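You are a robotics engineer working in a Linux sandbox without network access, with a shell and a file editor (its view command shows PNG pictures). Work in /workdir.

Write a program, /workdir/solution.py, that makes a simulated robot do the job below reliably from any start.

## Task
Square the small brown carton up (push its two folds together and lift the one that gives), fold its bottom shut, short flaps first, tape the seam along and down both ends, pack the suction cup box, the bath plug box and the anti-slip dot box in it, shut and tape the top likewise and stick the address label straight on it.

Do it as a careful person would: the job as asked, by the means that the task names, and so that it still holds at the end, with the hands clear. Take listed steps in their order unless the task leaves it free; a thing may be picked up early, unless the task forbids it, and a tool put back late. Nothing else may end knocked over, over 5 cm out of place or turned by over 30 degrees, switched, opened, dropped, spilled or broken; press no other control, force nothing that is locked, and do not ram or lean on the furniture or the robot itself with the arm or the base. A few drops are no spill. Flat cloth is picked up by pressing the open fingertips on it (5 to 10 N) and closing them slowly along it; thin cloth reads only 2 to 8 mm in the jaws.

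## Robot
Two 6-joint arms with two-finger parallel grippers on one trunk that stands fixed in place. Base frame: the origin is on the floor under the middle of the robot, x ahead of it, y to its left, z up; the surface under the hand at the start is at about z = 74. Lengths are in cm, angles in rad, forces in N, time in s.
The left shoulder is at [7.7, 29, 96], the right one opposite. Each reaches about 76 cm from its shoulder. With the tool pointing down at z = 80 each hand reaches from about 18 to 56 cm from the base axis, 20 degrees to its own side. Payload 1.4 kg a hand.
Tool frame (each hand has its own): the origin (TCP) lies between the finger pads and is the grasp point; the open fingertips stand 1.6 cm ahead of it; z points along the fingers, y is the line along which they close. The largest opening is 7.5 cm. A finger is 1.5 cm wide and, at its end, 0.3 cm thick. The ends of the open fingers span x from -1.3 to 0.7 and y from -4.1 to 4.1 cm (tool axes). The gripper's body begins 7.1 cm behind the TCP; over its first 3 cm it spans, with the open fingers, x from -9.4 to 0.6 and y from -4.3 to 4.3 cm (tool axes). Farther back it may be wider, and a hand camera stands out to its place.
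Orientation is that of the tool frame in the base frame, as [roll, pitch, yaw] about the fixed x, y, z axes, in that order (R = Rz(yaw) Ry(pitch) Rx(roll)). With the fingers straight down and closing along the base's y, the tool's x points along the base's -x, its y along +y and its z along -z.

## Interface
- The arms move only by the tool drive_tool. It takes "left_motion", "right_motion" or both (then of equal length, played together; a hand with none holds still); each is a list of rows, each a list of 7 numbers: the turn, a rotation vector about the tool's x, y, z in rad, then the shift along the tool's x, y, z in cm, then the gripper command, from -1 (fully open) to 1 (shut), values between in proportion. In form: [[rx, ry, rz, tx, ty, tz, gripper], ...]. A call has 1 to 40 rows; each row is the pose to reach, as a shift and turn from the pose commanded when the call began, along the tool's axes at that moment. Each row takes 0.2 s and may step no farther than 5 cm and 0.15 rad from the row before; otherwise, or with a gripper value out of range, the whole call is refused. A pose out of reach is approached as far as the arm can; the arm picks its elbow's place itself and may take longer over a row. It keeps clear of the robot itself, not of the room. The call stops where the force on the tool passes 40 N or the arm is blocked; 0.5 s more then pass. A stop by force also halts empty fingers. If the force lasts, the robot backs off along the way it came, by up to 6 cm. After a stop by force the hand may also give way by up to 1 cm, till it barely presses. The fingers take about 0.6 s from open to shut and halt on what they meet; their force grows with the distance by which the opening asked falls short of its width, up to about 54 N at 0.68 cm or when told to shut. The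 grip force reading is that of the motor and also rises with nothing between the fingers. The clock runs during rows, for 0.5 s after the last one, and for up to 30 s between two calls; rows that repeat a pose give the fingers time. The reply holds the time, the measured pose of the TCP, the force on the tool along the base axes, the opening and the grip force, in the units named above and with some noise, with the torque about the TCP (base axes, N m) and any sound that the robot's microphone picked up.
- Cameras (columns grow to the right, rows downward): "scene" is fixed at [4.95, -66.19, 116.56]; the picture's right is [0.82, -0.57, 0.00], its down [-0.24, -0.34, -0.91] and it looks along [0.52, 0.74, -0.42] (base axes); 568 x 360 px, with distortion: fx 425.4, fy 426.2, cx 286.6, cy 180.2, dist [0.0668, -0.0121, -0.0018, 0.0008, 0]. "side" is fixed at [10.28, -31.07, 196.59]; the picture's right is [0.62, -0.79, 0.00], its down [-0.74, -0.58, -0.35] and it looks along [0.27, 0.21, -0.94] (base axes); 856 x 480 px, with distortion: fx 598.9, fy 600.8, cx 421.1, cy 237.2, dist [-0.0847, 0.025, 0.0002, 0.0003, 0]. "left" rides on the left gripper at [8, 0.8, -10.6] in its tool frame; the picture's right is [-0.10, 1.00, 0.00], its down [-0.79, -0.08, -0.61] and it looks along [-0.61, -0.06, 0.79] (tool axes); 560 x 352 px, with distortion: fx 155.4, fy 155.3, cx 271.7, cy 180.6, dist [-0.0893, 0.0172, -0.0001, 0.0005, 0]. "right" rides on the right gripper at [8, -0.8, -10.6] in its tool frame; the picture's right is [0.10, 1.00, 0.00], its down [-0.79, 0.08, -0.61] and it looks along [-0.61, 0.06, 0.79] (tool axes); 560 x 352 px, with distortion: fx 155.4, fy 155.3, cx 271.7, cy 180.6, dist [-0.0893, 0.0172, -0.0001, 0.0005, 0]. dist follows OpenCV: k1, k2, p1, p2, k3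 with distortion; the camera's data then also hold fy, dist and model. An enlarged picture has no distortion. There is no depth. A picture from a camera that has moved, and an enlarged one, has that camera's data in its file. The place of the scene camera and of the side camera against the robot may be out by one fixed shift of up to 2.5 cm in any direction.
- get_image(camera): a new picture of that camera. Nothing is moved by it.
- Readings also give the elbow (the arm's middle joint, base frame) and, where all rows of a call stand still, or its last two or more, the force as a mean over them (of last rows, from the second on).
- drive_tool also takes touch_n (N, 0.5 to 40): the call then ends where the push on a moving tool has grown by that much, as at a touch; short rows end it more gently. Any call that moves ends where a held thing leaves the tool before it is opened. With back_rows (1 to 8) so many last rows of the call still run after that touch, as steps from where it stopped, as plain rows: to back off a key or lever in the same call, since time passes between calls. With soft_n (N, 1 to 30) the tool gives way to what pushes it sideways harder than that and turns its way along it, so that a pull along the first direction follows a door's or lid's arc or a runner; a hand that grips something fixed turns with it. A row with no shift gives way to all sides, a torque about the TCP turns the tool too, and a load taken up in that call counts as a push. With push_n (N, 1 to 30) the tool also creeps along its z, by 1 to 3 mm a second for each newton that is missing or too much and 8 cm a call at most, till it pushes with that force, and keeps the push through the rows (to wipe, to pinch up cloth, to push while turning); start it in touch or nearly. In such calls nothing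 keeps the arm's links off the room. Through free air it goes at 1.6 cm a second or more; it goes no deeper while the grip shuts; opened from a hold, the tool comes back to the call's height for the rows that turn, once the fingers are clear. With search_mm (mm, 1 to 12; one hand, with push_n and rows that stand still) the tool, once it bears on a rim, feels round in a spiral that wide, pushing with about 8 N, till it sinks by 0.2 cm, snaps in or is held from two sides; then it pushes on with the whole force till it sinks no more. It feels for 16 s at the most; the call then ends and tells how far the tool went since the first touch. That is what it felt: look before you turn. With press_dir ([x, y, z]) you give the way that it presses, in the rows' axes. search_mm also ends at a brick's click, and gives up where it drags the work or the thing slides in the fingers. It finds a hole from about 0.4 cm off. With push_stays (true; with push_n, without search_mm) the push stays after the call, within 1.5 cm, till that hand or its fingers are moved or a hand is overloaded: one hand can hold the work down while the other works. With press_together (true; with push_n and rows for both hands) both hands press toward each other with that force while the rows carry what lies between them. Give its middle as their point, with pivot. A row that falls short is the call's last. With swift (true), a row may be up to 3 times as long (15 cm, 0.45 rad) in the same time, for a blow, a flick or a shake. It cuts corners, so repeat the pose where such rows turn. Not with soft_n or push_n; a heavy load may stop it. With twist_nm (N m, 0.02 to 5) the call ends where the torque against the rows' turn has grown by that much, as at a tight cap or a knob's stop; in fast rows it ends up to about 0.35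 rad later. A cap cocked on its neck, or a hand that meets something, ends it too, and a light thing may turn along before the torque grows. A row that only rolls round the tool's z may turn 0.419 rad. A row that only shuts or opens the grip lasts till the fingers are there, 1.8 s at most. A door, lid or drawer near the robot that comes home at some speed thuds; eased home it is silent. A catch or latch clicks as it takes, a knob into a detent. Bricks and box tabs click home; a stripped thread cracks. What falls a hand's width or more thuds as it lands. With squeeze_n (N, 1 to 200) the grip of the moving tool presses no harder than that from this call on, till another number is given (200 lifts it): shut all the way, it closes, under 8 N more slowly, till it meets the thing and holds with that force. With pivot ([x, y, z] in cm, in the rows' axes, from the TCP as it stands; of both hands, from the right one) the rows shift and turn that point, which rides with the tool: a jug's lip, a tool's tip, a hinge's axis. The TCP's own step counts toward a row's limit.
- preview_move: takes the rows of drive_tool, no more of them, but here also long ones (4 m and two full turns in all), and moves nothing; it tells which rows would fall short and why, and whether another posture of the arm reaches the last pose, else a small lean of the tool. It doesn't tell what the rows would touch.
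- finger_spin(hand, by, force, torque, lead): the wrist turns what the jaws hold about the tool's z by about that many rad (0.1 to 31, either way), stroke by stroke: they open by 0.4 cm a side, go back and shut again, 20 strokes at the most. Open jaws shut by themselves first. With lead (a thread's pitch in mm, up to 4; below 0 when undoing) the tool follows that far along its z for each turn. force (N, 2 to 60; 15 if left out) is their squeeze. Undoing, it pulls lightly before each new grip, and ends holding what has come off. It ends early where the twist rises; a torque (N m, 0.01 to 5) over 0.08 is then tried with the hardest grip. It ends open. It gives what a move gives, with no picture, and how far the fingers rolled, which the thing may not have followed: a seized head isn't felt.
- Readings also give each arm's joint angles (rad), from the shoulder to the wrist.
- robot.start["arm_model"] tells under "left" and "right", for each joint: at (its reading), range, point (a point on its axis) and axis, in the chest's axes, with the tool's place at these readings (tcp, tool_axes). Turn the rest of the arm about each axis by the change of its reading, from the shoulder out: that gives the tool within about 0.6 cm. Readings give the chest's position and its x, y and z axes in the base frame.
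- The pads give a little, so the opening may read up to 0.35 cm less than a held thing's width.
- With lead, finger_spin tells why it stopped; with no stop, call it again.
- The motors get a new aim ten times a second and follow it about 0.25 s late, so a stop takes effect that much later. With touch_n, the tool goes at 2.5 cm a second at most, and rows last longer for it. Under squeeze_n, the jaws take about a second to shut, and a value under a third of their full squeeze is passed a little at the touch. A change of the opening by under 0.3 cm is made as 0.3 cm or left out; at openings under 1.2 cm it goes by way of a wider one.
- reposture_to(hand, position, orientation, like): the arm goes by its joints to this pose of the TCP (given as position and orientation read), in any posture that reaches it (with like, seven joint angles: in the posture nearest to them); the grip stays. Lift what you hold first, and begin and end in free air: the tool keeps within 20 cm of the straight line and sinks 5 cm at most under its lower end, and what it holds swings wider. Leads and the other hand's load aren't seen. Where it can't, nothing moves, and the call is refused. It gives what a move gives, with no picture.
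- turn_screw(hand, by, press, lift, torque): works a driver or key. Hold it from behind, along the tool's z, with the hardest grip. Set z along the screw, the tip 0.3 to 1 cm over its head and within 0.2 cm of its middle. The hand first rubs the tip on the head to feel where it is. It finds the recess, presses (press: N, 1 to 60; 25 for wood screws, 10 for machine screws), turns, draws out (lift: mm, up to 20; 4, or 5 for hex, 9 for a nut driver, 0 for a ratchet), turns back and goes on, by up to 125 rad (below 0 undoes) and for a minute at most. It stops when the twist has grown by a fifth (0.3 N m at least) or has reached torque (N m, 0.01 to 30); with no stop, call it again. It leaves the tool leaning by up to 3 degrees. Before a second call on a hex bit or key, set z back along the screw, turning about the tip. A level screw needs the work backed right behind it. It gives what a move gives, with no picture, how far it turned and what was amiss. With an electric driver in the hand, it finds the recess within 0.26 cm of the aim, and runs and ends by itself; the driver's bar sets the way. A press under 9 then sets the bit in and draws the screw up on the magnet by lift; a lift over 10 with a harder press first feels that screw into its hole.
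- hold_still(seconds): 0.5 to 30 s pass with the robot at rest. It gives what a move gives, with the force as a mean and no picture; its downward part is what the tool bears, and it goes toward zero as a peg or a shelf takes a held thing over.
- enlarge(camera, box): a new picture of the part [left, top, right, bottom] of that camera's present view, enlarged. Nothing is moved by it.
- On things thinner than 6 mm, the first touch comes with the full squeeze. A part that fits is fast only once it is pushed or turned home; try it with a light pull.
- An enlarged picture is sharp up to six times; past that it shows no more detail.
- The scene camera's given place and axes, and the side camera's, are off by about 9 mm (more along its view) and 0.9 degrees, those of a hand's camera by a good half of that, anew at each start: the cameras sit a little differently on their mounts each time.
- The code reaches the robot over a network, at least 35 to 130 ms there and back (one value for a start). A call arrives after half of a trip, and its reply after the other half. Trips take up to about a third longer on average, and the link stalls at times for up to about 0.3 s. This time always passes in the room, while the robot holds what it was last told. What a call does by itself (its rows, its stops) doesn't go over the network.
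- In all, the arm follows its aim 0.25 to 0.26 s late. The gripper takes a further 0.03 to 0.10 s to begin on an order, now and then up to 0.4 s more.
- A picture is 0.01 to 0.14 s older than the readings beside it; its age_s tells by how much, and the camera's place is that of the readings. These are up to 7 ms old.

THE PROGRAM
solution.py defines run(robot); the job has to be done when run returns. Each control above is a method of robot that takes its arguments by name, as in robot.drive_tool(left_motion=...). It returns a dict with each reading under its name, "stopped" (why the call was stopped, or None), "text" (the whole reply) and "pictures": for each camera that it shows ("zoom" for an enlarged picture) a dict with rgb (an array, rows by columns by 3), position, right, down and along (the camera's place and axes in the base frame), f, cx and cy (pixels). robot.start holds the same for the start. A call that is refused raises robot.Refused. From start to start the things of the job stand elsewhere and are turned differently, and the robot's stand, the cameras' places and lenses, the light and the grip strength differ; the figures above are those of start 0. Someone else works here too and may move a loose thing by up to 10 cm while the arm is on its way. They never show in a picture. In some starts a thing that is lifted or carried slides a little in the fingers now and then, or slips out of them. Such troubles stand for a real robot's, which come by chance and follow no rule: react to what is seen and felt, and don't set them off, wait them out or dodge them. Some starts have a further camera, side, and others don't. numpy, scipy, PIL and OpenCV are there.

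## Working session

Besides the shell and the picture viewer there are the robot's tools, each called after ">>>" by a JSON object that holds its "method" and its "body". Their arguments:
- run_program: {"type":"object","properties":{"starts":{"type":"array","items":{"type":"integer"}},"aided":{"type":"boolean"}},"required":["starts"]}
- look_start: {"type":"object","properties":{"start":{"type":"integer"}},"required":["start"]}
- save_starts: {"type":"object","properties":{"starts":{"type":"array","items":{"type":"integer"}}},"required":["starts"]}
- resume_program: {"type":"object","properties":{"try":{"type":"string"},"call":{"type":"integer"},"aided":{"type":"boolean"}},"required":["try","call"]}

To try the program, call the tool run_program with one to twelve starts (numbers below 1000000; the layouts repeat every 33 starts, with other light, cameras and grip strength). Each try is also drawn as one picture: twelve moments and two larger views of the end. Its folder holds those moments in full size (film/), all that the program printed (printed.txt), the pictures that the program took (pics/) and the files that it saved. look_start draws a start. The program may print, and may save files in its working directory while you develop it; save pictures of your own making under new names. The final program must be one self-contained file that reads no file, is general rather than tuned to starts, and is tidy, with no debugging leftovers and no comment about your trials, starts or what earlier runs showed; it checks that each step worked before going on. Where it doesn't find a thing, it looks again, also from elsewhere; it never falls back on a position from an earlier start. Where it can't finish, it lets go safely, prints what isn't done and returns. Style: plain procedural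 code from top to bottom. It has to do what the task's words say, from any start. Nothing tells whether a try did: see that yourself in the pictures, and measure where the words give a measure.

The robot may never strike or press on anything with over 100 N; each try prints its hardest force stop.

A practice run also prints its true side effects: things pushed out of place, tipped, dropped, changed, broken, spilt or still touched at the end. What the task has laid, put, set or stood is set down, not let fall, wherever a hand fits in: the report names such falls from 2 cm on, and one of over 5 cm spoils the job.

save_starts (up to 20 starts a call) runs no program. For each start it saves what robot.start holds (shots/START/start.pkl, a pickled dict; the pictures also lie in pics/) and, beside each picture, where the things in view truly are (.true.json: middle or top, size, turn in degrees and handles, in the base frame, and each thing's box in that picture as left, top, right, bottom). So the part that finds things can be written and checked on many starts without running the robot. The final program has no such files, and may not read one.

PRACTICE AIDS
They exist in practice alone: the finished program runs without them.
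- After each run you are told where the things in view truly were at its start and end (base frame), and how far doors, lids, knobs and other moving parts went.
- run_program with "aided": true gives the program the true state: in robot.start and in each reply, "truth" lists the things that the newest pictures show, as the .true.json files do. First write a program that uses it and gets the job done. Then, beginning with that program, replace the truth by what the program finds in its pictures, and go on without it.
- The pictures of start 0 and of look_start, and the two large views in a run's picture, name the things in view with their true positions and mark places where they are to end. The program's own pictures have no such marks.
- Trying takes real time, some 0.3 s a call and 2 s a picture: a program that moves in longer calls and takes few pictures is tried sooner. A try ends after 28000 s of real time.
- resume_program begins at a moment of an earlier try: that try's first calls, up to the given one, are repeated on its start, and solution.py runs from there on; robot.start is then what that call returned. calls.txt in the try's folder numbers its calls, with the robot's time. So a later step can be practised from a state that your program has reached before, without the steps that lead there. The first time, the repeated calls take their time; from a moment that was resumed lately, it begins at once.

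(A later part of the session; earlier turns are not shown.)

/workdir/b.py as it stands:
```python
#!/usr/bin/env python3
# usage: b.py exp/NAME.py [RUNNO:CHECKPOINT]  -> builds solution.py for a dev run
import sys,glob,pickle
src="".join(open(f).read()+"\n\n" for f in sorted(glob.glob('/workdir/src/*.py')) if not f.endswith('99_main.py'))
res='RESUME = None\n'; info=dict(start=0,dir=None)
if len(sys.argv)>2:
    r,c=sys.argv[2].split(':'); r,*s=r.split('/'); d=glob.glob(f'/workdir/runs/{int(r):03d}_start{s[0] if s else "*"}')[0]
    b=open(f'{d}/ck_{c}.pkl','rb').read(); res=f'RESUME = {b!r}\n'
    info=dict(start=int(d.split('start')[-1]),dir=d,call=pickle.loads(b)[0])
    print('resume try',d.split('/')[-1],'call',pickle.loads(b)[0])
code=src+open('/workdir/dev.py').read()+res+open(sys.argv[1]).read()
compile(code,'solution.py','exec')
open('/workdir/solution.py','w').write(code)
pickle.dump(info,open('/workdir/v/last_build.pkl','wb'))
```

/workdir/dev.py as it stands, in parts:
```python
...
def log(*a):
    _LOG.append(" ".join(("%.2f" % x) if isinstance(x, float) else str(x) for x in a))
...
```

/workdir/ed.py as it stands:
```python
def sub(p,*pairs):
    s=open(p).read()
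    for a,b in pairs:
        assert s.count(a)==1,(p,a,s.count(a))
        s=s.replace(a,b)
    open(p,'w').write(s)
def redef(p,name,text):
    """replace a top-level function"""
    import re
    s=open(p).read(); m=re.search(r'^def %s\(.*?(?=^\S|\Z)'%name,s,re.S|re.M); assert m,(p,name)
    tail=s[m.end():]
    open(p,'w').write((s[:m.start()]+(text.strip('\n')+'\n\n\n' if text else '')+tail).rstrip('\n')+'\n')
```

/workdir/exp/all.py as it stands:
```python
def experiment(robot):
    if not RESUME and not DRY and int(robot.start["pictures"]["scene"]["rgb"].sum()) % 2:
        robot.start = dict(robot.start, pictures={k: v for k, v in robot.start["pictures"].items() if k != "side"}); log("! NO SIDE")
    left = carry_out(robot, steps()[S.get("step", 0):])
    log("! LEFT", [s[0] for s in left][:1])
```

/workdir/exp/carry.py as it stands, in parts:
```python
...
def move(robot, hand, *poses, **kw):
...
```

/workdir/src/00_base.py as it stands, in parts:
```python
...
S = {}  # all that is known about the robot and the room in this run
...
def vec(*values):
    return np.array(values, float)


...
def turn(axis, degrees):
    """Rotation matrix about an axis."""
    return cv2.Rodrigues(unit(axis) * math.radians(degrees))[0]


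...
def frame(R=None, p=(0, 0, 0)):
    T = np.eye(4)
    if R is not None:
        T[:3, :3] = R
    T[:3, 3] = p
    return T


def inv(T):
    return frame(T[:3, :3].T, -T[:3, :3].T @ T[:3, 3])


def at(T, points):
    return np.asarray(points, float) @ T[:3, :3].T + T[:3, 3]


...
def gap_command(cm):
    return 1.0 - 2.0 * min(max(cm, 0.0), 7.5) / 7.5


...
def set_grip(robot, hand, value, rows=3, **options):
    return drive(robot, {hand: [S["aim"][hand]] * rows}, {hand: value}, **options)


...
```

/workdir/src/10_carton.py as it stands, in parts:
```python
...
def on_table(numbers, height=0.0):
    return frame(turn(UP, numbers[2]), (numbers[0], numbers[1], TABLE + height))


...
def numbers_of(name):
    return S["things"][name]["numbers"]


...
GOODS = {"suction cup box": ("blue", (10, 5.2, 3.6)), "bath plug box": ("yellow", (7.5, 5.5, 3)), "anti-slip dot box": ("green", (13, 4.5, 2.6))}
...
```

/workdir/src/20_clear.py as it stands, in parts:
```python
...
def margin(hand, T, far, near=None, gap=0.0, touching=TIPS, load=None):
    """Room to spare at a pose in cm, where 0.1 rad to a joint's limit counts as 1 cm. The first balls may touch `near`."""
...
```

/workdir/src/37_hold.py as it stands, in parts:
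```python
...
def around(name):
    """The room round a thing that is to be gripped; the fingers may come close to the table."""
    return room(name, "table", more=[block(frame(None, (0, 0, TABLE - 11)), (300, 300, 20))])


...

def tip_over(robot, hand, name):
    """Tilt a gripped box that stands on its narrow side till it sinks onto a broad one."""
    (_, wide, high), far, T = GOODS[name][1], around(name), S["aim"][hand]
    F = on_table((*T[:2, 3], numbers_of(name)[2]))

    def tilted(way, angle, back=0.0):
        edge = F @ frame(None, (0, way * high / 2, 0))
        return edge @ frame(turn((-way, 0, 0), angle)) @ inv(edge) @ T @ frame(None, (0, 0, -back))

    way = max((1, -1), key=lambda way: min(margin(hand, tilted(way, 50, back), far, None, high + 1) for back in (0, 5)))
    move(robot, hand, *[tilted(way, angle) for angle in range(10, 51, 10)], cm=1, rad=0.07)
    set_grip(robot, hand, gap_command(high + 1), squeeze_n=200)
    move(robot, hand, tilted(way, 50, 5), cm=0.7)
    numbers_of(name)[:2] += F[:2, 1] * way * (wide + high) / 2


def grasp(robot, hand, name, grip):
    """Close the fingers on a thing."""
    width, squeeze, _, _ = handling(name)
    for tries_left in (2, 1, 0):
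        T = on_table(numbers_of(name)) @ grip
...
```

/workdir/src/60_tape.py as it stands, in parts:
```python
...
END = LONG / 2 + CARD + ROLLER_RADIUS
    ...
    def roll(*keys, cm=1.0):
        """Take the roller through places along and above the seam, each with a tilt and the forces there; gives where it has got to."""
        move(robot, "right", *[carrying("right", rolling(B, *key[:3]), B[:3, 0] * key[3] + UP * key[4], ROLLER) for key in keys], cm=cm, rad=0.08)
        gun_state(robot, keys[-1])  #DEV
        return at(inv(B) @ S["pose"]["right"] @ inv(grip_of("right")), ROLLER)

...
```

```bash
cd /workdir && cat src/60_tape.py
```

```text
# ---------------------------------------------------------------- taping
# The gun's foot: origin under the middle of the roll as it lies, x toward the nose, z along the roll's axis.

ROLLER, ROLLER_RADIUS = vec(10.55, -5.86, 2.9), 1.15
TAPE_DOWN = 5.0  # the tape goes so far down the ends
END = LONG / 2 + CARD + ROLLER_RADIUS
RUN = ((-END - 3.5, -TAPE_DOWN, 0), (-END, ROLLER_RADIUS, 0), (-3, ROLLER_RADIUS, 0), (2, ROLLER_RADIUS, -20), (8, ROLLER_RADIUS, -48),
       (END, 0, -48), (END, -TAPE_DOWN, -48), (END + 2, -TAPE_DOWN, -25), (END + 7, -TAPE_DOWN, -18))  # the roller's places and the gun's tilt
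CENTRE_OF_WEIGHT, GUN_WEIGHT, HANDLE_WIDE = vec(-1.5, -1, 2.9), 4.5, 2.1
GUN_BALLS = np.array([(10.4, -5.6, z, 1.3) for z in (-1.4, 1.4)] + [(8, -4.3, z, 1.6) for z in (-1.2, 1.2)] + [(5.5, -3, 0, 2.7)]
                     + [(3.4 * cos(a), 3.4 * sin(a), z, 2.1) for a in range(0, 360, 45) for z in (-0.8, 0.8)]
                     + [(x, -2.8, 0, 1.8) for x in (-8, -11, -14, -17)]) + (0, 0, 2.9, 0)


def gun_shape(numbers):
    G = on_table(numbers, 2.9)
    roll = ring(shifted(G, UP * 0.12), 3.7, 5.35, 4.7, "tape") + ring(shifted(G, UP * 2.5), 0, 3.7, 0.1, "steel blue")
    handle = block(G @ frame(None, (-12.37, -2.7, 0)), (12.85, 1.85, 3), "steel blue")
    return roll + [handle, (*handle[:2], ""), block(G, (10, 10, 5.8)), block(G @ frame(None, (7, -3.8, 0)), (9.5, 6.5, 5.8))]


def gun_grip(way, lean, x=-8.0, height=2.4):
    """Tool pose on the gun's handle; the hand's camera is over the roll (way 1) or away from it (way -1)."""
    return tool((x, -2.8, height), (sin(lean), 0, -cos(lean)), (way, 0, 0))


WORKING_GRIP = gun_grip(1, 10)
GUN_LOAD = outline("gun", inv(WORKING_GRIP))


def shift_gun(robot, places):
    grips = [("right", gun_grip(way, lean, x, height), (x + 8.5) / 3 - abs(lean - 15) / 60)
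             for way, lean, (x, height) in product((1, -1), range(-20, 71, 5), ((-8.5, 2.4), (-13, 3.3), (-14.5, 3.3), (-16, 3.3)))]
    shift(robot, "gun", [option for option in grips if handle_room(option[1]) > 0.3], places)


def handle_room(grip):
    """How far the open fingers of a grip stay from the gun's roll."""
    fingers = FINGER_BALLS.copy()
    fingers[:, 1] = (fingers[:, 1] + 3) * FINGER_SIDES
    points = at(grip, fingers[:, :3])
    return (np.maximum(np.linalg.norm(points[:, :2], axis=1) - 5.4, points[:, 2] - 5.5) - fingers[:, 3]).min()


def gun_fits(place, far):
    """How far the lying gun stays from other things and within the table's edges."""
    return min(distances(outline("gun", on_table(place)), far).min(), over_table(place) - 4.3)


def handy_places(step):
    """Places on a grid where the gun can be taken in the grip for taping, with a liking each."""
    far, beside_it, lying, places = around("gun"), room("gun", "table"), numbers_of("gun"), []
    for x, y in product(np.arange(6, 66, step), np.arange(-66, 0, step)):
        from_carton = np.hypot(*(numbers_of("carton")[:2] - (x, y)))
        for place in [vec(x, y, yaw) for yaw in np.arange(-90, 151, step / 0.3) if from_carton > 20 and over_table((x, y, 0)) > 5.5]:
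            if grip_room("right", "gun", place, WORKING_GRIP, far) > 0.9 and gun_fits(place, beside_it) > 1.2:
                way = np.linalg.norm(vec(*(place - lying)[:2], wrap(place[2] - lying[2]) / 5))
                places.append((place, min(gun_fits(place, beside_it), 4.0) / 2 + min(from_carton, 32) / 6 - way / 20))
    return places


def fetch_gun(robot):
    """Take the gun in the grip for taping; if it lies wrong for that, move it on the table first."""
    look(robot, "gun")
    for _ in range(3):
        if grip_room("right", "gun", numbers_of("gun"), WORKING_GRIP, around("gun")) > 0.3:
            return take(robot, "right", "gun", WORKING_GRIP)
        places = handy_places(3)
        shift_gun(robot, places if len(places) > 100 else handy_places(1.5))
    raise Failed("the gun does not lie right for the hand")


def return_gun(robot):
    """Lay the gun back where it was at first."""
    look(robot, "gun")
    far, home = room("gun", "table"), S["homes"]["gun"]
    for _ in range(3):
        off = numbers_of("gun") - home
        if np.hypot(*off[:2]) < 2.5 and abs(wrap(off[2])) < 14:
            return
        offs = [vec(*off) for off in product((0, -1, 1), (0, -1, 1), (0, -8, 8))]
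        shift_gun(robot, [(home + off, min(2.0, gun_fits(home + off, far)) - np.linalg.norm(off / vec(1, 1, 8)) / 3) for off in offs])
    raise Failed("the gun is not back in its place")


def seam_frame(C):
    """Origin in the middle of the shut flaps, x along the seam to the left, z up."""
    along = C[:3, 1] * np.sign(C[1, 1])
    return frame(turn(UP, yaw_of(along)), at(C, (0, 0, (HIGH + CARD) / 2)))


def rolling(B, along, height, tilt):
    """The gun with its roller's axis at a place in the seam's frame; tilt 0 has the nose down, more has it forward."""
    x, y = vec(sin(tilt), 0, -cos(tilt)), vec(-cos(tilt), 0, -sin(tilt))
    R = np.column_stack([x, y, cross(x, y)])
    return B @ frame(R, vec(along, 0, height) - R @ ROLLER)


def straddle(B, hold, height):
    along, lean, sign = hold
    return B @ tool((along, 0, height), (-sin(lean), 0, -cos(lean)), (sign, 0, 0), TIP)


def plan_straddle(B, near):
    """The worth and the hold of the best way for the left hand to keep both flaps shut while the tape is begun."""
    far, options = fixtures("gun"), [(-9.0, None)]
    gun = balls("right", rolling(B, 0, ROLLER_RADIUS, 0) @ WORKING_GRIP, 2.2, GUN_LOAD)
    for hold in product((6, 8), range(0, 51, 10), (1, -1)):
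        spare = min(margin("left", straddle(B, hold, 7), far, near, 7.5), margin("left", straddle(B, hold, 0), far, None, 5))
        if spare > 0:
            options.append((min(spare, 1.5, between(gun, balls("left", straddle(B, hold, 0), 5)) / 2) - hold[1] / 100, hold))
    return max(options)


def taping_room(C, theta):
    """The room to spare for both hands while a seam is taped."""
    B, far, near = seam_frame(C), fixtures("gun"), packed(carton_blocks(C, theta, [90] * 4))
    spare = min(margin("right", rolling(B, *key) @ WORKING_GRIP, far, None, 2.2, load=GUN_LOAD) for key in RUN)
    return spare if spare < 0 else min(spare, plan_straddle(B, near)[0], plan_beside(B, near)[0])


def beside(B, hold, height):
    """The left hand's two fingertips on the far flap, clear of the gun's lane."""
    along, out, sign, splay, lean = hold
    return B @ tool((along, -out, height), (-sin(lean), sin(splay) * cos(lean), -cos(splay) * cos(lean)), (0, sign, 0), TIP)


def plan_beside(B, near):
    """The room to spare and the hold beside the lane that keeps farthest from the gun's run and the room."""
    far, options = fixtures("gun"), []
    right = np.vstack([balls("right", rolling(B, *key) @ WORKING_GRIP, 2.2, GUN_LOAD) for key in RUN[2:]])
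    for hold in [(along, out, sign, splay, lean) for along in (0, 3, 6) for out in (5, 6) for sign in (1, -1) for splay in (15, 30, 45) for lean in (0, 15, 30, 45)]:
        T = beside(B, hold, 0)
        spare = margin("left", T, far, near, 0.0)
        if spare > 0.3:
            spare = min(spare + 0.5, margin("left", beside(B, hold, 4), far, near, 0.0) + 0.5, between(right, balls("left", T, 0.0)), 2.0)
            options.append((spare - hold[1] / 3 - (hold[3] + hold[4]) / 100, spare, hold))
    return max(options, default=(0, -9, None))[1:]


def hold_flaps(robot):
    """Press both long flaps shut with the left hand; gives its hold."""
    B = seam_frame(carton()[0])
    hold = plan_straddle(B, packed(carton_blocks(*carton(), [90] * 4)))[1]
    log("! straddle", hold, float(taping_room(*carton())))  #DEV
    if hold is None:
        raise Failed("the seam is out of reach")
    travel(robot, "left", straddle(B, hold, 7), OPEN)
    confirm(robot, "carton")
    B, sprung = seam_frame(carton()[0]), numbers_of("carton").copy()
    move(robot, "left", straddle(B, hold, 4), bearing("left", straddle(B, hold, 2.5), -UP * 8), cm=1)
    aside = B[:3, 1] * at(inv(B) @ S["pose"]["left"], TIP)[1]
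    drive(robot, {"left": line(S["aim"]["left"], bearing("left", straddle(B, hold, 0), -UP * 15 - 2 * aside), least=8)}, {"left": gap_command(4.8)})
    log("  straddle at", at(inv(B) @ S["pose"]["left"], TIP))  #DEV
    numbers_of("carton")[LONG_FLAPS] = 90
    look(robot, "carton", [carton_but(FLAPS.start + side, angle) for side, angle in product((FAR, NEAR), (20, 50))], free=())
    if numbers_of("carton")[LONG_FLAPS].min() < 70 or abs(at(inv(B) @ S["pose"]["left"], TIP)[2]) > 1.3:
        move(robot, "left", straddle(B, hold, 1), straddle(B, hold, 8))
        numbers_of("carton")[:] = sprung
        raise Failed("the long flaps do not shut")
    return hold


def run_gun(robot, hold):
    """Run the gun up the right end, along the seam and down the left end, while the left hand holds the carton.

    Tells by the sounds whether the tape came off in one piece."""
    r, B = ROLLER_RADIUS, seam_frame(carton()[0])
    S["B"] = B  #DEV
    second_hold = plan_beside(B, packed(carton_blocks(*carton(), [90] * 4)))[1]
    if second_hold is None:
        raise Failed("the seam is out of reach")

    def roll(*keys, cm=1.0):
        """Take the roller through places along and above the seam, each with a tilt and the forces there; gives where it has got to."""
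        move(robot, "right", *[carrying("right", rolling(B, *key[:3]), B[:3, 0] * key[3] + UP * key[4], ROLLER) for key in keys], cm=cm, rad=0.08)
        gun_state(robot, keys[-1])  #DEV
        return at(inv(B) @ S["pose"]["right"] @ inv(grip_of("right")), ROLLER)

    def tear_off(along, tilt):
        S["heard"].clear()
        for height in (6, 10, 14):
            roll((along, height, tilt, 0, 0), cm=2)
            if "snap" in S["heard"]:
                break

    def give_up(reason):
        roll((-END - 3.5, 0, 0, 0, 0))
        tear_off(-END - 3.5, 0)
        move(robot, "left", straddle(B, hold, 1), straddle(B, hold, 8))
        numbers_of("carton")[LONG_FLAPS] = 55
        raise Failed(reason)

    travel(robot, "right", carrying("right", rolling(B, *RUN[0])))
    see_grip(robot, "right")
    checkpoint(robot, "ready%d" % S["lower flaps"])  #DEV
    sag = np.clip(-TAPE_DOWN - roll((-END - 1, -TAPE_DOWN, 0, 0, 0))[2], -1, 1)
    S["heard"].clear()
    roll((-END, sag - TAPE_DOWN, 0, 7, 0))
    sag = np.clip(-2.8 - roll((-END, -2.8, 0, 6.5, 0))[2], -1, 1.5)
    S["heard"] = S["heard"][-1:]  # a false start does no harm if the tape has caught again
    on_wall = roll((-END, sag - 1.2, 0, 6, 0), (-END, sag - 1, 0, 3, 0), cm=0.7)[0]
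    if "rip" not in S["heard"] or on_wall > 2.2 - END:
        give_up("the tape does not catch")
    for pull in np.arange(0, 14, 0.7):
        along, _, height = roll((-END, sag - 0.4, 0, 2.8, pull))
        if height > 0.75 * r and along > on_wall + 0.55 or height > 1.8 * r:
            break
    if roll((r + 0.7 - END, r, 0, 1 + pull / 2, -3), (3 - END, r, 0, 2, -7), (-3, r, 0, 2, -7))[0] < -8:
        give_up("the roller does not get over the edge")
    snap(robot, "top", at(B, (-8, 0, -3)), 14)  #DEV
    move(robot, "left", straddle(B, hold, 1), straddle(B, hold, 7))
    travel(robot, "left", beside(B, second_hold, 4), SHUT)
    move(robot, "left", beside(B, second_hold, 0), bearing("left", beside(B, second_hold, 0), -UP * 12), cm=1)
    roll((2, r, -20, 0, -7), (8, r, -48, 0, -7))
    roll((END - 2, r, -48, 0, -6), (END - 1, r, -48, 0, -4))
    for pull in range(12):
        if roll((END - 0.5, r, -48, pull, -4))[2] < 0.4:
            break
    move(robot, "left", bearing("left", beside(B, second_hold, 0), -UP * 15 + B[:3, 0] * 3))
    roll((END + 0.3, -0.8, -48, 0, 0), (END, -1.2, -48, -2, 0), (END, -2, -48, -6, -1), (END, -3.5, -48, -6, -1), cm=0.7)
    whole = "snap" not in S["heard"]
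    for pull in range(12):
        if roll((END, -TAPE_DOWN, -48, -6, -pull), cm=0.7)[2] < 0.6 - TAPE_DOWN:
            break
    snap(robot, "down", at(B, (8, 0, 0)), 25)  #DEV
    roll((END + 0.5, -TAPE_DOWN, -48, 0, 0))
    roll(*[(END + 0.8 + (tilt + 48) / 22, -TAPE_DOWN, tilt, 0, 0) for tilt in (-38, -28, -18)], (*RUN[-1], 0, 0))
    tear_off(END + 7, -10)
    move(robot, "left", beside(B, second_hold, 0), beside(B, second_hold, 4))
    return whole


def tape_seam(robot):
    whole = run_gun(robot, hold_flaps(robot))
    set_down(robot, "right", S["held"]["right"]["numbers"])
    look(robot, "carton", [carton_but(LONG_FLAPS, angles) for angles in ((55, 55), (90, 55), (55, 90))])
    lane = at(seam_frame(carton()[0]), [(x, y, 0.2) for x in range(-10, 11) for y in (-0.8, 0.8)])
    if not whole or numbers_of("carton")[LONG_FLAPS].min() < 75 or max(shows(robot, "tape", lane), default=1) < 0.5:
        raise Failed("the tape does not hold the seam")
```

```bash
cd /workdir && cp -r src old/src_ctx18 && cat > e1.py <<'EOF'
from ed import *
redef('src/37_hold.py','tip_over','''def tip_over(robot, hand, name):
    """Tilt a gripped box that stands on its narrow side till it sinks onto a broad one."""
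    (_, wide, high), far, T = GOODS[name][1], around(name), S["aim"][hand]
    place = vec(*T[:2, 3], numbers_of(name)[2])

    def tilted(spin, way, share, back=0.0):
        edge = frame(None, (0, way * high / 2, 0))
        F = on_table(place + (0, 0, spin * share)) @ edge @ frame(turn((-way, 0, 0), 50 * share)) @ inv(edge)
        return F @ inv(on_table(place)) @ T @ frame(None, (0, 0, -back))

    def worth(option):
        return min(1.5, *[margin(hand, tilted(*option, *stage), far, None, high + 1) for stage in ((0.5, 0), (1, 0), (1, 5))]) - abs(option[0]) / 100

    spin, way = max(product(range(-90, 91, 30), (1, -1)), key=worth)
    log("! tip", spin, way, worth((spin, way)))  #DEV
    move(robot, hand, *[tilted(spin, way, share) for share in np.linspace(0.2, 1, 5)], cm=1, rad=0.07)
    set_grip(robot, hand, gap_command(high + 1), squeeze_n=200)
    move(robot, hand, tilted(spin, way, 1, 5), cm=0.7)
    numbers_of(name)[:] = *at(on_table(place + (0, 0, spin)), (0, way * (wide + high) / 2, 0))[:2], place[2] + spin
''')
sub('src/60_tape.py',("""    if roll((r + 0.7 - END, r, 0, 1 + pull / 2, -3), (3 - END, r, 0, 2, -7), (-3, r, 0, 2, -7))[0] < -8:""",
"""    if roll((r + 0.7 - END, r, 0, 2.5 + pull / 2, 0), (2.5 - END, r, 0, 2.5, -3), (3.5 - END, r, 0, 2, -7), (-3, r, 0, 2, -7))[0] < -8:"""))
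EOF
python e1.py && export OMP_NUM_THREADS=1 && ./b.py exp/all.py 75/266:x440
```

```text
resume try 075_start266 call 440
```

>>> {"method": "resume_program", "body": {"try": "075_start266", "call": 440, "aided": true}}

```text
start 266: the program ran to its end; ended at 1725 s after 382 calls; force stops 0; side effects: none; picture: runs/079_start266/film.png
truly, at the start (base frame, cm): small brown carton middle [47.0, 17.4, 74.2], turned -54.0 degrees; suction cup box middle [23.5, 34.5, 75.8], turned 117.0 degrees; small brown carton inside top [43.4, 14.8, 81.8], turned -54.0 degrees; bath plug box middle [35.6, 35.3, 75.5], turned 142.0 degrees; anti-slip dot box middle [23.1, 54.2, 75.3], turned 54.0 degrees; address label middle [44.2, 45.6, 81.5], turned -30.0 degrees; small brown carton front bottom flap middle [39.8, 12.2, 74.2], turned to 0.0 degrees (shut 90.0, open 0.0); small brown carton left bottom flap middle [38.0, 15.3, 74.8], turned to 0.0 degrees (shut 90.0, open 0.0); label feeder middle [45.9, 48.5, 77.7], turned -30.0 degrees; small brown carton back bottom flap middle [48.6, 0.1, 75.1], turned to 0.0 degrees (shut 90.0, open 0.0); small brown carton right bottom flap middle [50.9, -2.5, 74.4], turned to -0.0 degrees (shut 90.0, open 0.0); small brown carton left wall middle [44.9, 20.3, 74.8], turned to 2.0 degrees (shut 90.0, open 0.0); small brown carton back wall middle [55.8, 5.3, 75.1], turned to 178.0 degrees (shut 90.0, open 0.0); small brown carton right wall middle [57.8, 2.4, 74.4], turned to 2.0 degrees (shut 90.0, open 0.0); small brown carton left top flap middle [51.8, 25.3, 74.8], turned to 0.0 degrees (shut 90.0, open 0.0); spare tape roll middle [36.7, 72.0, 76.4], turned -141.0 degrees
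truly, at the end (base frame, cm): small brown carton middle [50.3, 17.8, 79.2], turned -24.0 degrees; address label middle [44.2, 45.6, 81.5], turned -30.0 degrees; small brown carton left top flap middle [40.7, 13.8, 83.9], turned to 90.0 degrees (shut 90.0, open 0.0); small brown carton left wall middle [37.1, 15.3, 79.2], turned to 88.5 degrees (shut 90.0, open 0.0); small brown carton front top flap middle [48.8, 14.4, 84.3], turned to 90.3 degrees (shut 90.0, open 0.0); label feeder middle [45.9, 48.5, 77.7], turned -30.0 degrees; small brown carton back top flap middle [46.0, 7.1, 84.3], turned to 90.2 degrees (shut 90.0, open 0.0); small brown carton right top flap middle [54.1, 7.7, 83.9], turned to 90.0 degrees (shut 90.0, open 0.0); small brown carton back wall middle [44.5, 3.6, 79.2], turned to 91.5 degrees (shut 90.0, open 0.0); small brown carton back bottom flap middle [46.0, 7.1, 74.2], turned to 90.0 degrees (shut 90.0, open 0.0); small brown carton right wall middle [57.6, 6.2, 79.2], turned to 88.5 degrees (shut 90.0, open 0.0)
truly, parts that move: small brown carton front bottom flap turns from 90 (shut) to 0 (open) degrees: 0 at the start, 0 to 90.4 on the way, 90 at the end; small brown carton left bottom flap turns from 90 (shut) to 0 (open) degrees: 0 at the start, 0 to 93.1 on the way, 89.9 at the end; small brown carton back bottom flap turns from 90 (shut) to 0 (open) degrees: 0 at the start, 0 to 90.4 on the way, 90 at the end; small brown carton right bottom flap turns from 90 (shut) to 0 (open) degrees: -0 at the start, -0 to 90.3 on the way, 89.7 at the end; small brown carton left wall turns from 90 (shut) to 0 (open) degrees: 2 at the start, 2 to 88.5 on the way, 88.5 at the end; small brown carton back wall turns from 90 (shut) to 0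 (open) degrees: 178 at the start, 91.5 to 178 on the way, 91.5 at the end; small brown carton right wall turns from 90 (shut) to 0 (open) degrees: 2 at the start, 2 to 88.5 on the way, 88.5 at the end; small brown carton left top flap turns from 90 (shut) to 0 (open) degrees: 0 at the start, 0 to 149.2 on the way, 90 at the end
Could not pack the suction cup box: the suction cup box stood on its side.
Could not pack the suction cup box: the suction cup box stood on its side.
Could not tape the top: the tape does not hold the seam.
Could not tape the top: the gun slipped from the fingers.
Could not tape the top: the gun is not to be seen.
Could not tape the top: the gun is not to be seen.
Could not tape the top: the gun is not to be seen.
Could not tape the top: the gun is not to be seen.
```

```bash
cd /workdir && grep -n -E "^\S*\s*(!|Could|tip|fit gun|look gun|gun )" runs/079_start266/log.txt | head -80; wc -l runs/079_start266/log.txt; ls runs/079_start266 | head -100 | tr '\n' ' '
```

```text
1:! ==== 7 pack the suction cup box t1003 ck s7 call 440
8:! tip -60 1 -2.26
11:!! FAILED pack the suction cup box the suction cup box stood on its side
20:! tip 30 1 -0.28
21:!! FAILED pack the suction cup box the suction cup box stood on its side
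34:! ==== 8 pack the anti-slip dot box t1149 ck s8 call 536
38:! shift anti-slip dot box left ease 4.1 bonus 0.0 [23. 55. 55.] [23. 56. 30.] 
46:! ==== 9 fold the short top flaps t1212 ck s9 call 587
47:! short 1.08 (-3.5, -1, 0, 0, 0) (-3.5, -1, 12, 20, 10)
58:! ==== 10 fold the long top flaps t1246 ck s10 call 605
59:! places 7 [48. 12. 64.] 1.1 [46. 12. 70.] 0.7
60:! pinch 3.1 left [0, 0, -15, 1] 0 [48. 12. 64.]
66:! long 0.34 (1, 30, -30) (-1, 30, 0)
78:! ==== 11 tape the top t1316 ck s11 call 650
81:! straddle (8, 30, 1) 1.16
110:!! FAILED tape the top the tape does not hold the seam
113:! straddle (8, 30, 1) 1.16
119:!! FAILED tape the top the gun slipped from the fingers
127:!! FAILED tape the top the gun is not to be seen
135:!! FAILED tape the top the gun is not to be seen
143:!! FAILED tape the top the gun is not to be seen
151:!! FAILED tape the top the gun is not to be seen
153:! LEFT ['tape the top']
154 runs/079_start266/log.txt
calls.txt ck_ready90.pkl ck_s10.pkl ck_s11.pkl ck_s7.pkl ck_s8.pkl ck_s9.pkl film film.png log.txt look_444_anti.pkl look_444_feed.pkl look_444_gun.pkl look_444_suct.pkl look_446_suct.pkl look_449_cart.pkl look_453_suct.pkl look_470_anti.pkl look_470_cart.pkl look_470_feed.pkl look_470_gun.pkl look_470_suct.pkl look_472_suct.pkl look_475_cart.pkl look_479_suct.pkl look_481_suct.pkl look_498_anti.pkl look_498_cart.pkl look_498_feed.pkl look_498_gun.pkl look_498_suct.pkl look_500_suct.pkl look_503_cart.pkl look_507_suct.pkl look_517_cart.pkl look_517_in h.pkl look_534_suct.pkl look_536_anti.pkl look_536_feed.pkl look_536_gun.pkl look_538_anti.pkl look_541_cart.pkl look_545_anti.pkl look_557_anti.pkl look_561_anti.pkl look_572_cart.pkl look_572_in h.pkl look_585_anti.pkl look_587_cart.pkl look_587_feed.pkl look_587_gun.pkl look_593_cart.pkl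 look_609_cart.pkl look_609_feed.pkl look_609_gun.pkl look_615_cart.pkl look_624_cart.pkl look_629_cart.pkl look_635_cart.pkl look_650_cart.pkl look_650_feed.pkl look_650_gun.pkl look_655_gun.pkl look_665_cart.pkl look_670_cart.pkl look_674_in h.pkl look_704_cart.pkl look_712_cart.pkl look_712_feed.pkl look_712_gun.pkl look_717_gun.pkl look_726_cart.pkl look_732_cart.pkl look_736_in h.pkl look_750_cart.pkl look_750_feed.pkl look_750_gun.pkl look_752_gun.pkl look_754_gun.pkl look_756_gun.pkl look_758_gun.pkl look_768_cart.pkl look_768_feed.pkl look_768_gun.pkl look_770_gun.pkl look_772_gun.pkl look_774_gun.pkl look_776_gun.pkl look_786_cart.pkl look_786_feed.pkl look_786_gun.pkl look_788_gun.pkl look_790_gun.pkl look_792_gun.pkl look_794_gun.pkl look_804_cart.pkl look_804_feed.pkl look_804_gun.pkl look_806_gun.pkl look_808_gun.pkl 
```

View /workdir/runs/079_start266/film.png

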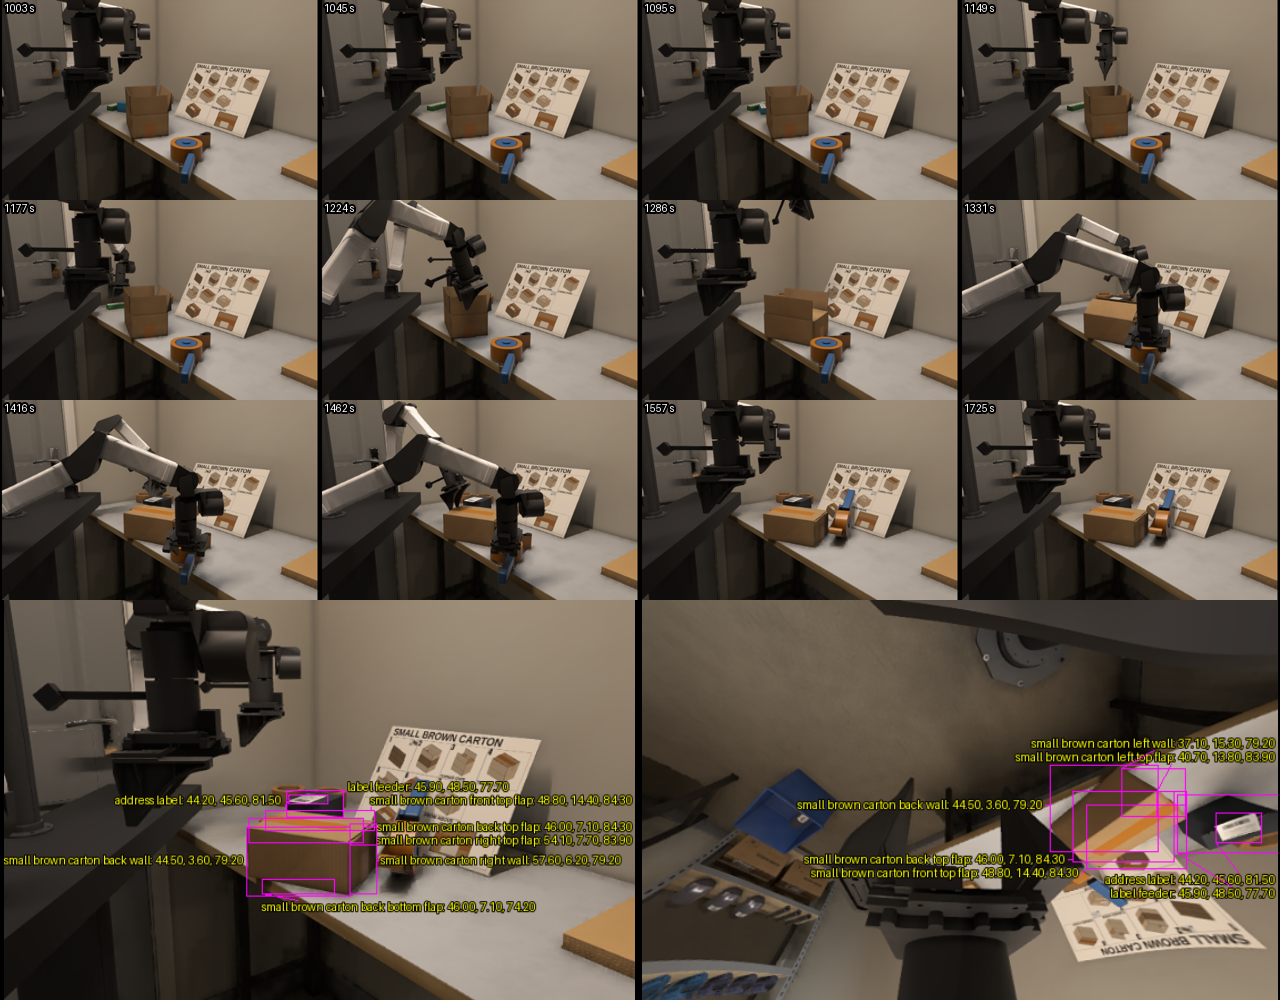

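```bash
cd /workdir && sed -n '1,22p;78,126p' runs/079_start266/log.txt | cut -c1-230
```

```text
! ==== 7 pack the suction cup box t1003 ck s7 call 440
#444 see suction [29.5 47.9] [153.] err [0.3 0.7] [-9] s73 n37 d0.33
#444 see anti-sl [23.1 54.5] [54.] err [-0.   0.3] [0] s100 n31 d0.32
#444 see suction [29.5 47.9] [153.] err [0.3 0.7] [-9] s76 n37 d0.33
#446 see suction [29.6 47.4] [151.] err [0.4 0.2] [-11] s46 n65 d0.23
#453 see suction [28.9 48.2] [152.] err [-0.3  1. ] [-10] s53 n43 d0.24
#457 t1025 gripped L p[29.2 48.  77.3] e[-0.2 -0.2 -0.1] a0.9 F[-1  1  1] g3.6
! tip -60 1 -2.26
   #458 drive_tool left hand out of reach, approached as far as the arm can: row 20 (row 20: the arm would meet the robot's body; short by 0.3 cm and 0.105 rad)
   #460 drive_tool left hand out of reach, approached as far as the arm can: row 1 (row 1: the arm would meet the robot's body; short by 1.0 cm and 0.035 rad)
!! FAILED pack the suction cup box the suction cup box stood on its side
#470 see carton [42.2 19.7] [ 13.  94. -11.  -1.   2.  -0.   0.] err [-0. -0.] [-1  1  0  0  1  0] s90 n241 d0.12 [83, 64]
#470 see suction [31.4 49.7] [78.] err [-0.2  0.8] [-3] s48 n27 d0.40
#470 see anti-sl [23.1 54.7] [53.] err [0.  0.5] [-1] s100 n29 d0.32
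#470 see suction [31.3 49.6] [76.] err [-0.3  0.7] [-5] s46 n28 d0.47
#472 see suction [31.4 49.1] [80.] err [-0.2  0.2] [-1] s40 n47 d0.23
#479 see suction [32.3 49.4] [82.] err [0.7 0.5] [1] s40 n43 d0.22
#481 see suction [32.4 49.4] [81.] err [0.8 0.5] [0] s61 n69 d0.16
#487 t1076 gripped L p[32.6 49.2 77.4] e[ 0.1 -0.1  0.1] a0.3 F[ 0 -1  1] g3.5
! tip 30 1 -0.28
!! FAILED pack the suction cup box the suction cup box stood on its side
#498 see carton [42.2 19.6] [ 13.  94. -12.  -1.   2.   0.   0.] err [-0. -0.] [-1  1  0  0  1  0] s91 n243 d0.12 [83, 63]
! ==== 11 tape the top t1316 ck s11 call 650
#650 see feeder [44.8 46.5] [61.] err [0.6 0.9] [1] s72 n36 d0.81
#660 t1338 gripped R p[ 58.8 -17.3  75.9] e[-0.3 -0.2 -0.4] a0.4 F[-3  0  0] g2.2
! straddle (8, 30, 1) 1.16
  straddle at [ 8.77 -0.18  0.12]
#670 see carton [47.5 11.2] [64. 92. 94. 91. 90. 90. -0.] err [ 0.1 -0.1] [0 0 4 1 0 0] s87 n172 d0.10 [77, 72, 76, 70, 68]
#674 see in hand [0.1 0.5] [0.6 0.6 0.  0. ] s80 n108 d1.16 ck ready90 call 674
#675 roll [-13.5  -5.    0.    0.    0. ] -> [-13.2   0.4  -5.6] 1 gun [ 0.1 -0.1 -0.2]
   #676 drive_tool heard: rip
#676 roll [-12.5  -4.4   0.    7.    0. ] -> [-11.6   0.4  -5. ] 2 gun [-0.5  0.1 -0.2]
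   #677 drive_tool heard: snap, rip
#677 roll [-12.5  -2.8   0.    6.5   0. ] -> [-11.7   0.4  -3.6] 2 gun [-0.3  0.  -0.1]
   #678 drive_tool heard: rip
#678 roll [-12.5  -0.2   0.    3.    0. ] -> [-12.    0.2  -0.6] 1 gun [-0.  -0.1 -0.2]
#679 roll [-12.5   0.4   0.    2.8   0. ] -> [-12.1   0.2  -0.5] 1 gun [ 0.  -0.1 -0.1]
#680 roll [-12.5   0.4   0.    2.8   0.7] -> [-11.8  -0.2   0.4] 1 gun [-0.  -0.1 -0.2]
#681 roll [-12.5   0.4   0.    2.8   1.4] -> [-9.7 -0.5  1.4] 3 gun [ 0.1 -0.1 -0.1]
   #682 drive_tool heard: snap, rip, rip
#682 roll [-3.   1.2  0.   2.  -7. ] -> [-1.2 -0.1  1.1] 3 gun [ 0.  -0.1  0.1]
   #687 drive_tool heard: rip, rip, rip
#687 roll [  8.    1.2 -48.    0.   -7. ] -> [7.4 0.1 1.1] -48 gun [ 0.1 -0.3 -0.2]
   #688 drive_tool heard: rip
#688 roll [ 11.5   1.2 -48.    0.   -4. ] -> [11.1  0.1  1.5] -48 gun [ 0.2 -0.3 -0.5]
#689 roll [ 12.    1.2 -48.    0.   -4. ] -> [12.7  0.4  0.2] -46 gun [ 0.3 -0.3 -0.5]
   #691 drive_tool heard: rip, rip
#691 roll [ 12.5  -3.5 -48.   -6.   -1. ] -> [12.2  0.5 -3.7] -48 gun [ 0.8 -0.4 -0.5]
#692 roll [ 12.5  -5.  -48.   -6.    0. ] -> [12.1  0.3 -4.6] -48 gun [ 0.8 -0.4 -0.6]
#694 roll [ 13.  -5. -48.   0.   0.] -> [13.1 -0.1 -4.7] -48 gun [ 0.1 -0.3 -0.7]
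#695 roll [ 19.5  -5.  -18.    0.    0. ] -> [19.5  0.3 -5.1] -18 gun [ 0.2 -0.1 -0.5]
   #696 drive_tool heard: snap
#696 roll [ 19.5   6.  -10.    0.    0. ] -> [19.5  0.1  5.7] -10 gun [ 0.6 -0.1 -0.5]
#704 see carton [47.4 11.3] [63. 92. 92. 89. 90. 90. -0.] err [ 0.1 -0.1] [ 0  1  2 -1  0  0] s88 n221 d0.09 [80, 71, 77, 77]
!! FAILED tape the top the tape does not hold the seam
#712 see carton [47.3 11.4] [63. 93. 93. 89. 90. 90. -0.] err [-0.1  0. ] [-1  1  3 -2  0  0] s89 n342 d0.10 [83, 58, 63, 68, 79, 83, 44]
#720 t1453 gripped R p[ 58.7 -17.6  76.2] e[-0.2  0.  -0.2] a0.6 F[-3 -1  1] g2.2
! straddle (8, 30, 1) 1.16
  straddle at [11.05 -0.34 -0.67]
#732 see carton [47.4 10.7] [66. 92. 88. 93. 90. 90. -0.] err [ 0.  -0.1] [ 0  1 -2  2  0  0] s75 n177 d0.10 [67, 69, 63, 62, 69]
#736 see in hand [-0.2 -5.7] [-0.6 -1.2 -0.   1.1] s50 n131 d1.75 ck ready90 call 736
#737 roll [-13.5  -5.    0.    0.    0. ] -> [-13.1   0.7  -5.6] 1 gun [ 0.4 -2.3 -1. ]
   #738 drive_tool heard: rip, snap | stopped in row 8 (right hand): the held thing left the tool; the commanded pose is now the measured one
!! FAILED tape the top the gun slipped from the fingers
#750 see carton [47.3 10.7] [66. 93. 88. 93. 90. 90. -0.] err [-0.  0.] [-1  1 -2  3  0  0] s87 n330 d0.10 [82, 55, 62, 67, 73, 81, 41]
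#750 see gun [70.3 20.2] [179.] s17 n180 d0.21
#750 see gun [70.3 20.2] [179.] s17 n179 d0.21
#752 see gun [70.3 20.2] [120.] err [3.4 9.1] [50] s11 n312 d0.20
#754 see gun [72.  19.3] [197.] err [5.1 8.3] [-53] s11 n318 d0.22
#756 see gun [71.8 19.6] [206.] err [4.8 8.6] [-44] s9 n377 d0.22
#758 see gun [72.5 18.2] [204.] err [5.5 7.2] [-46] s11 n429 d0.20
```

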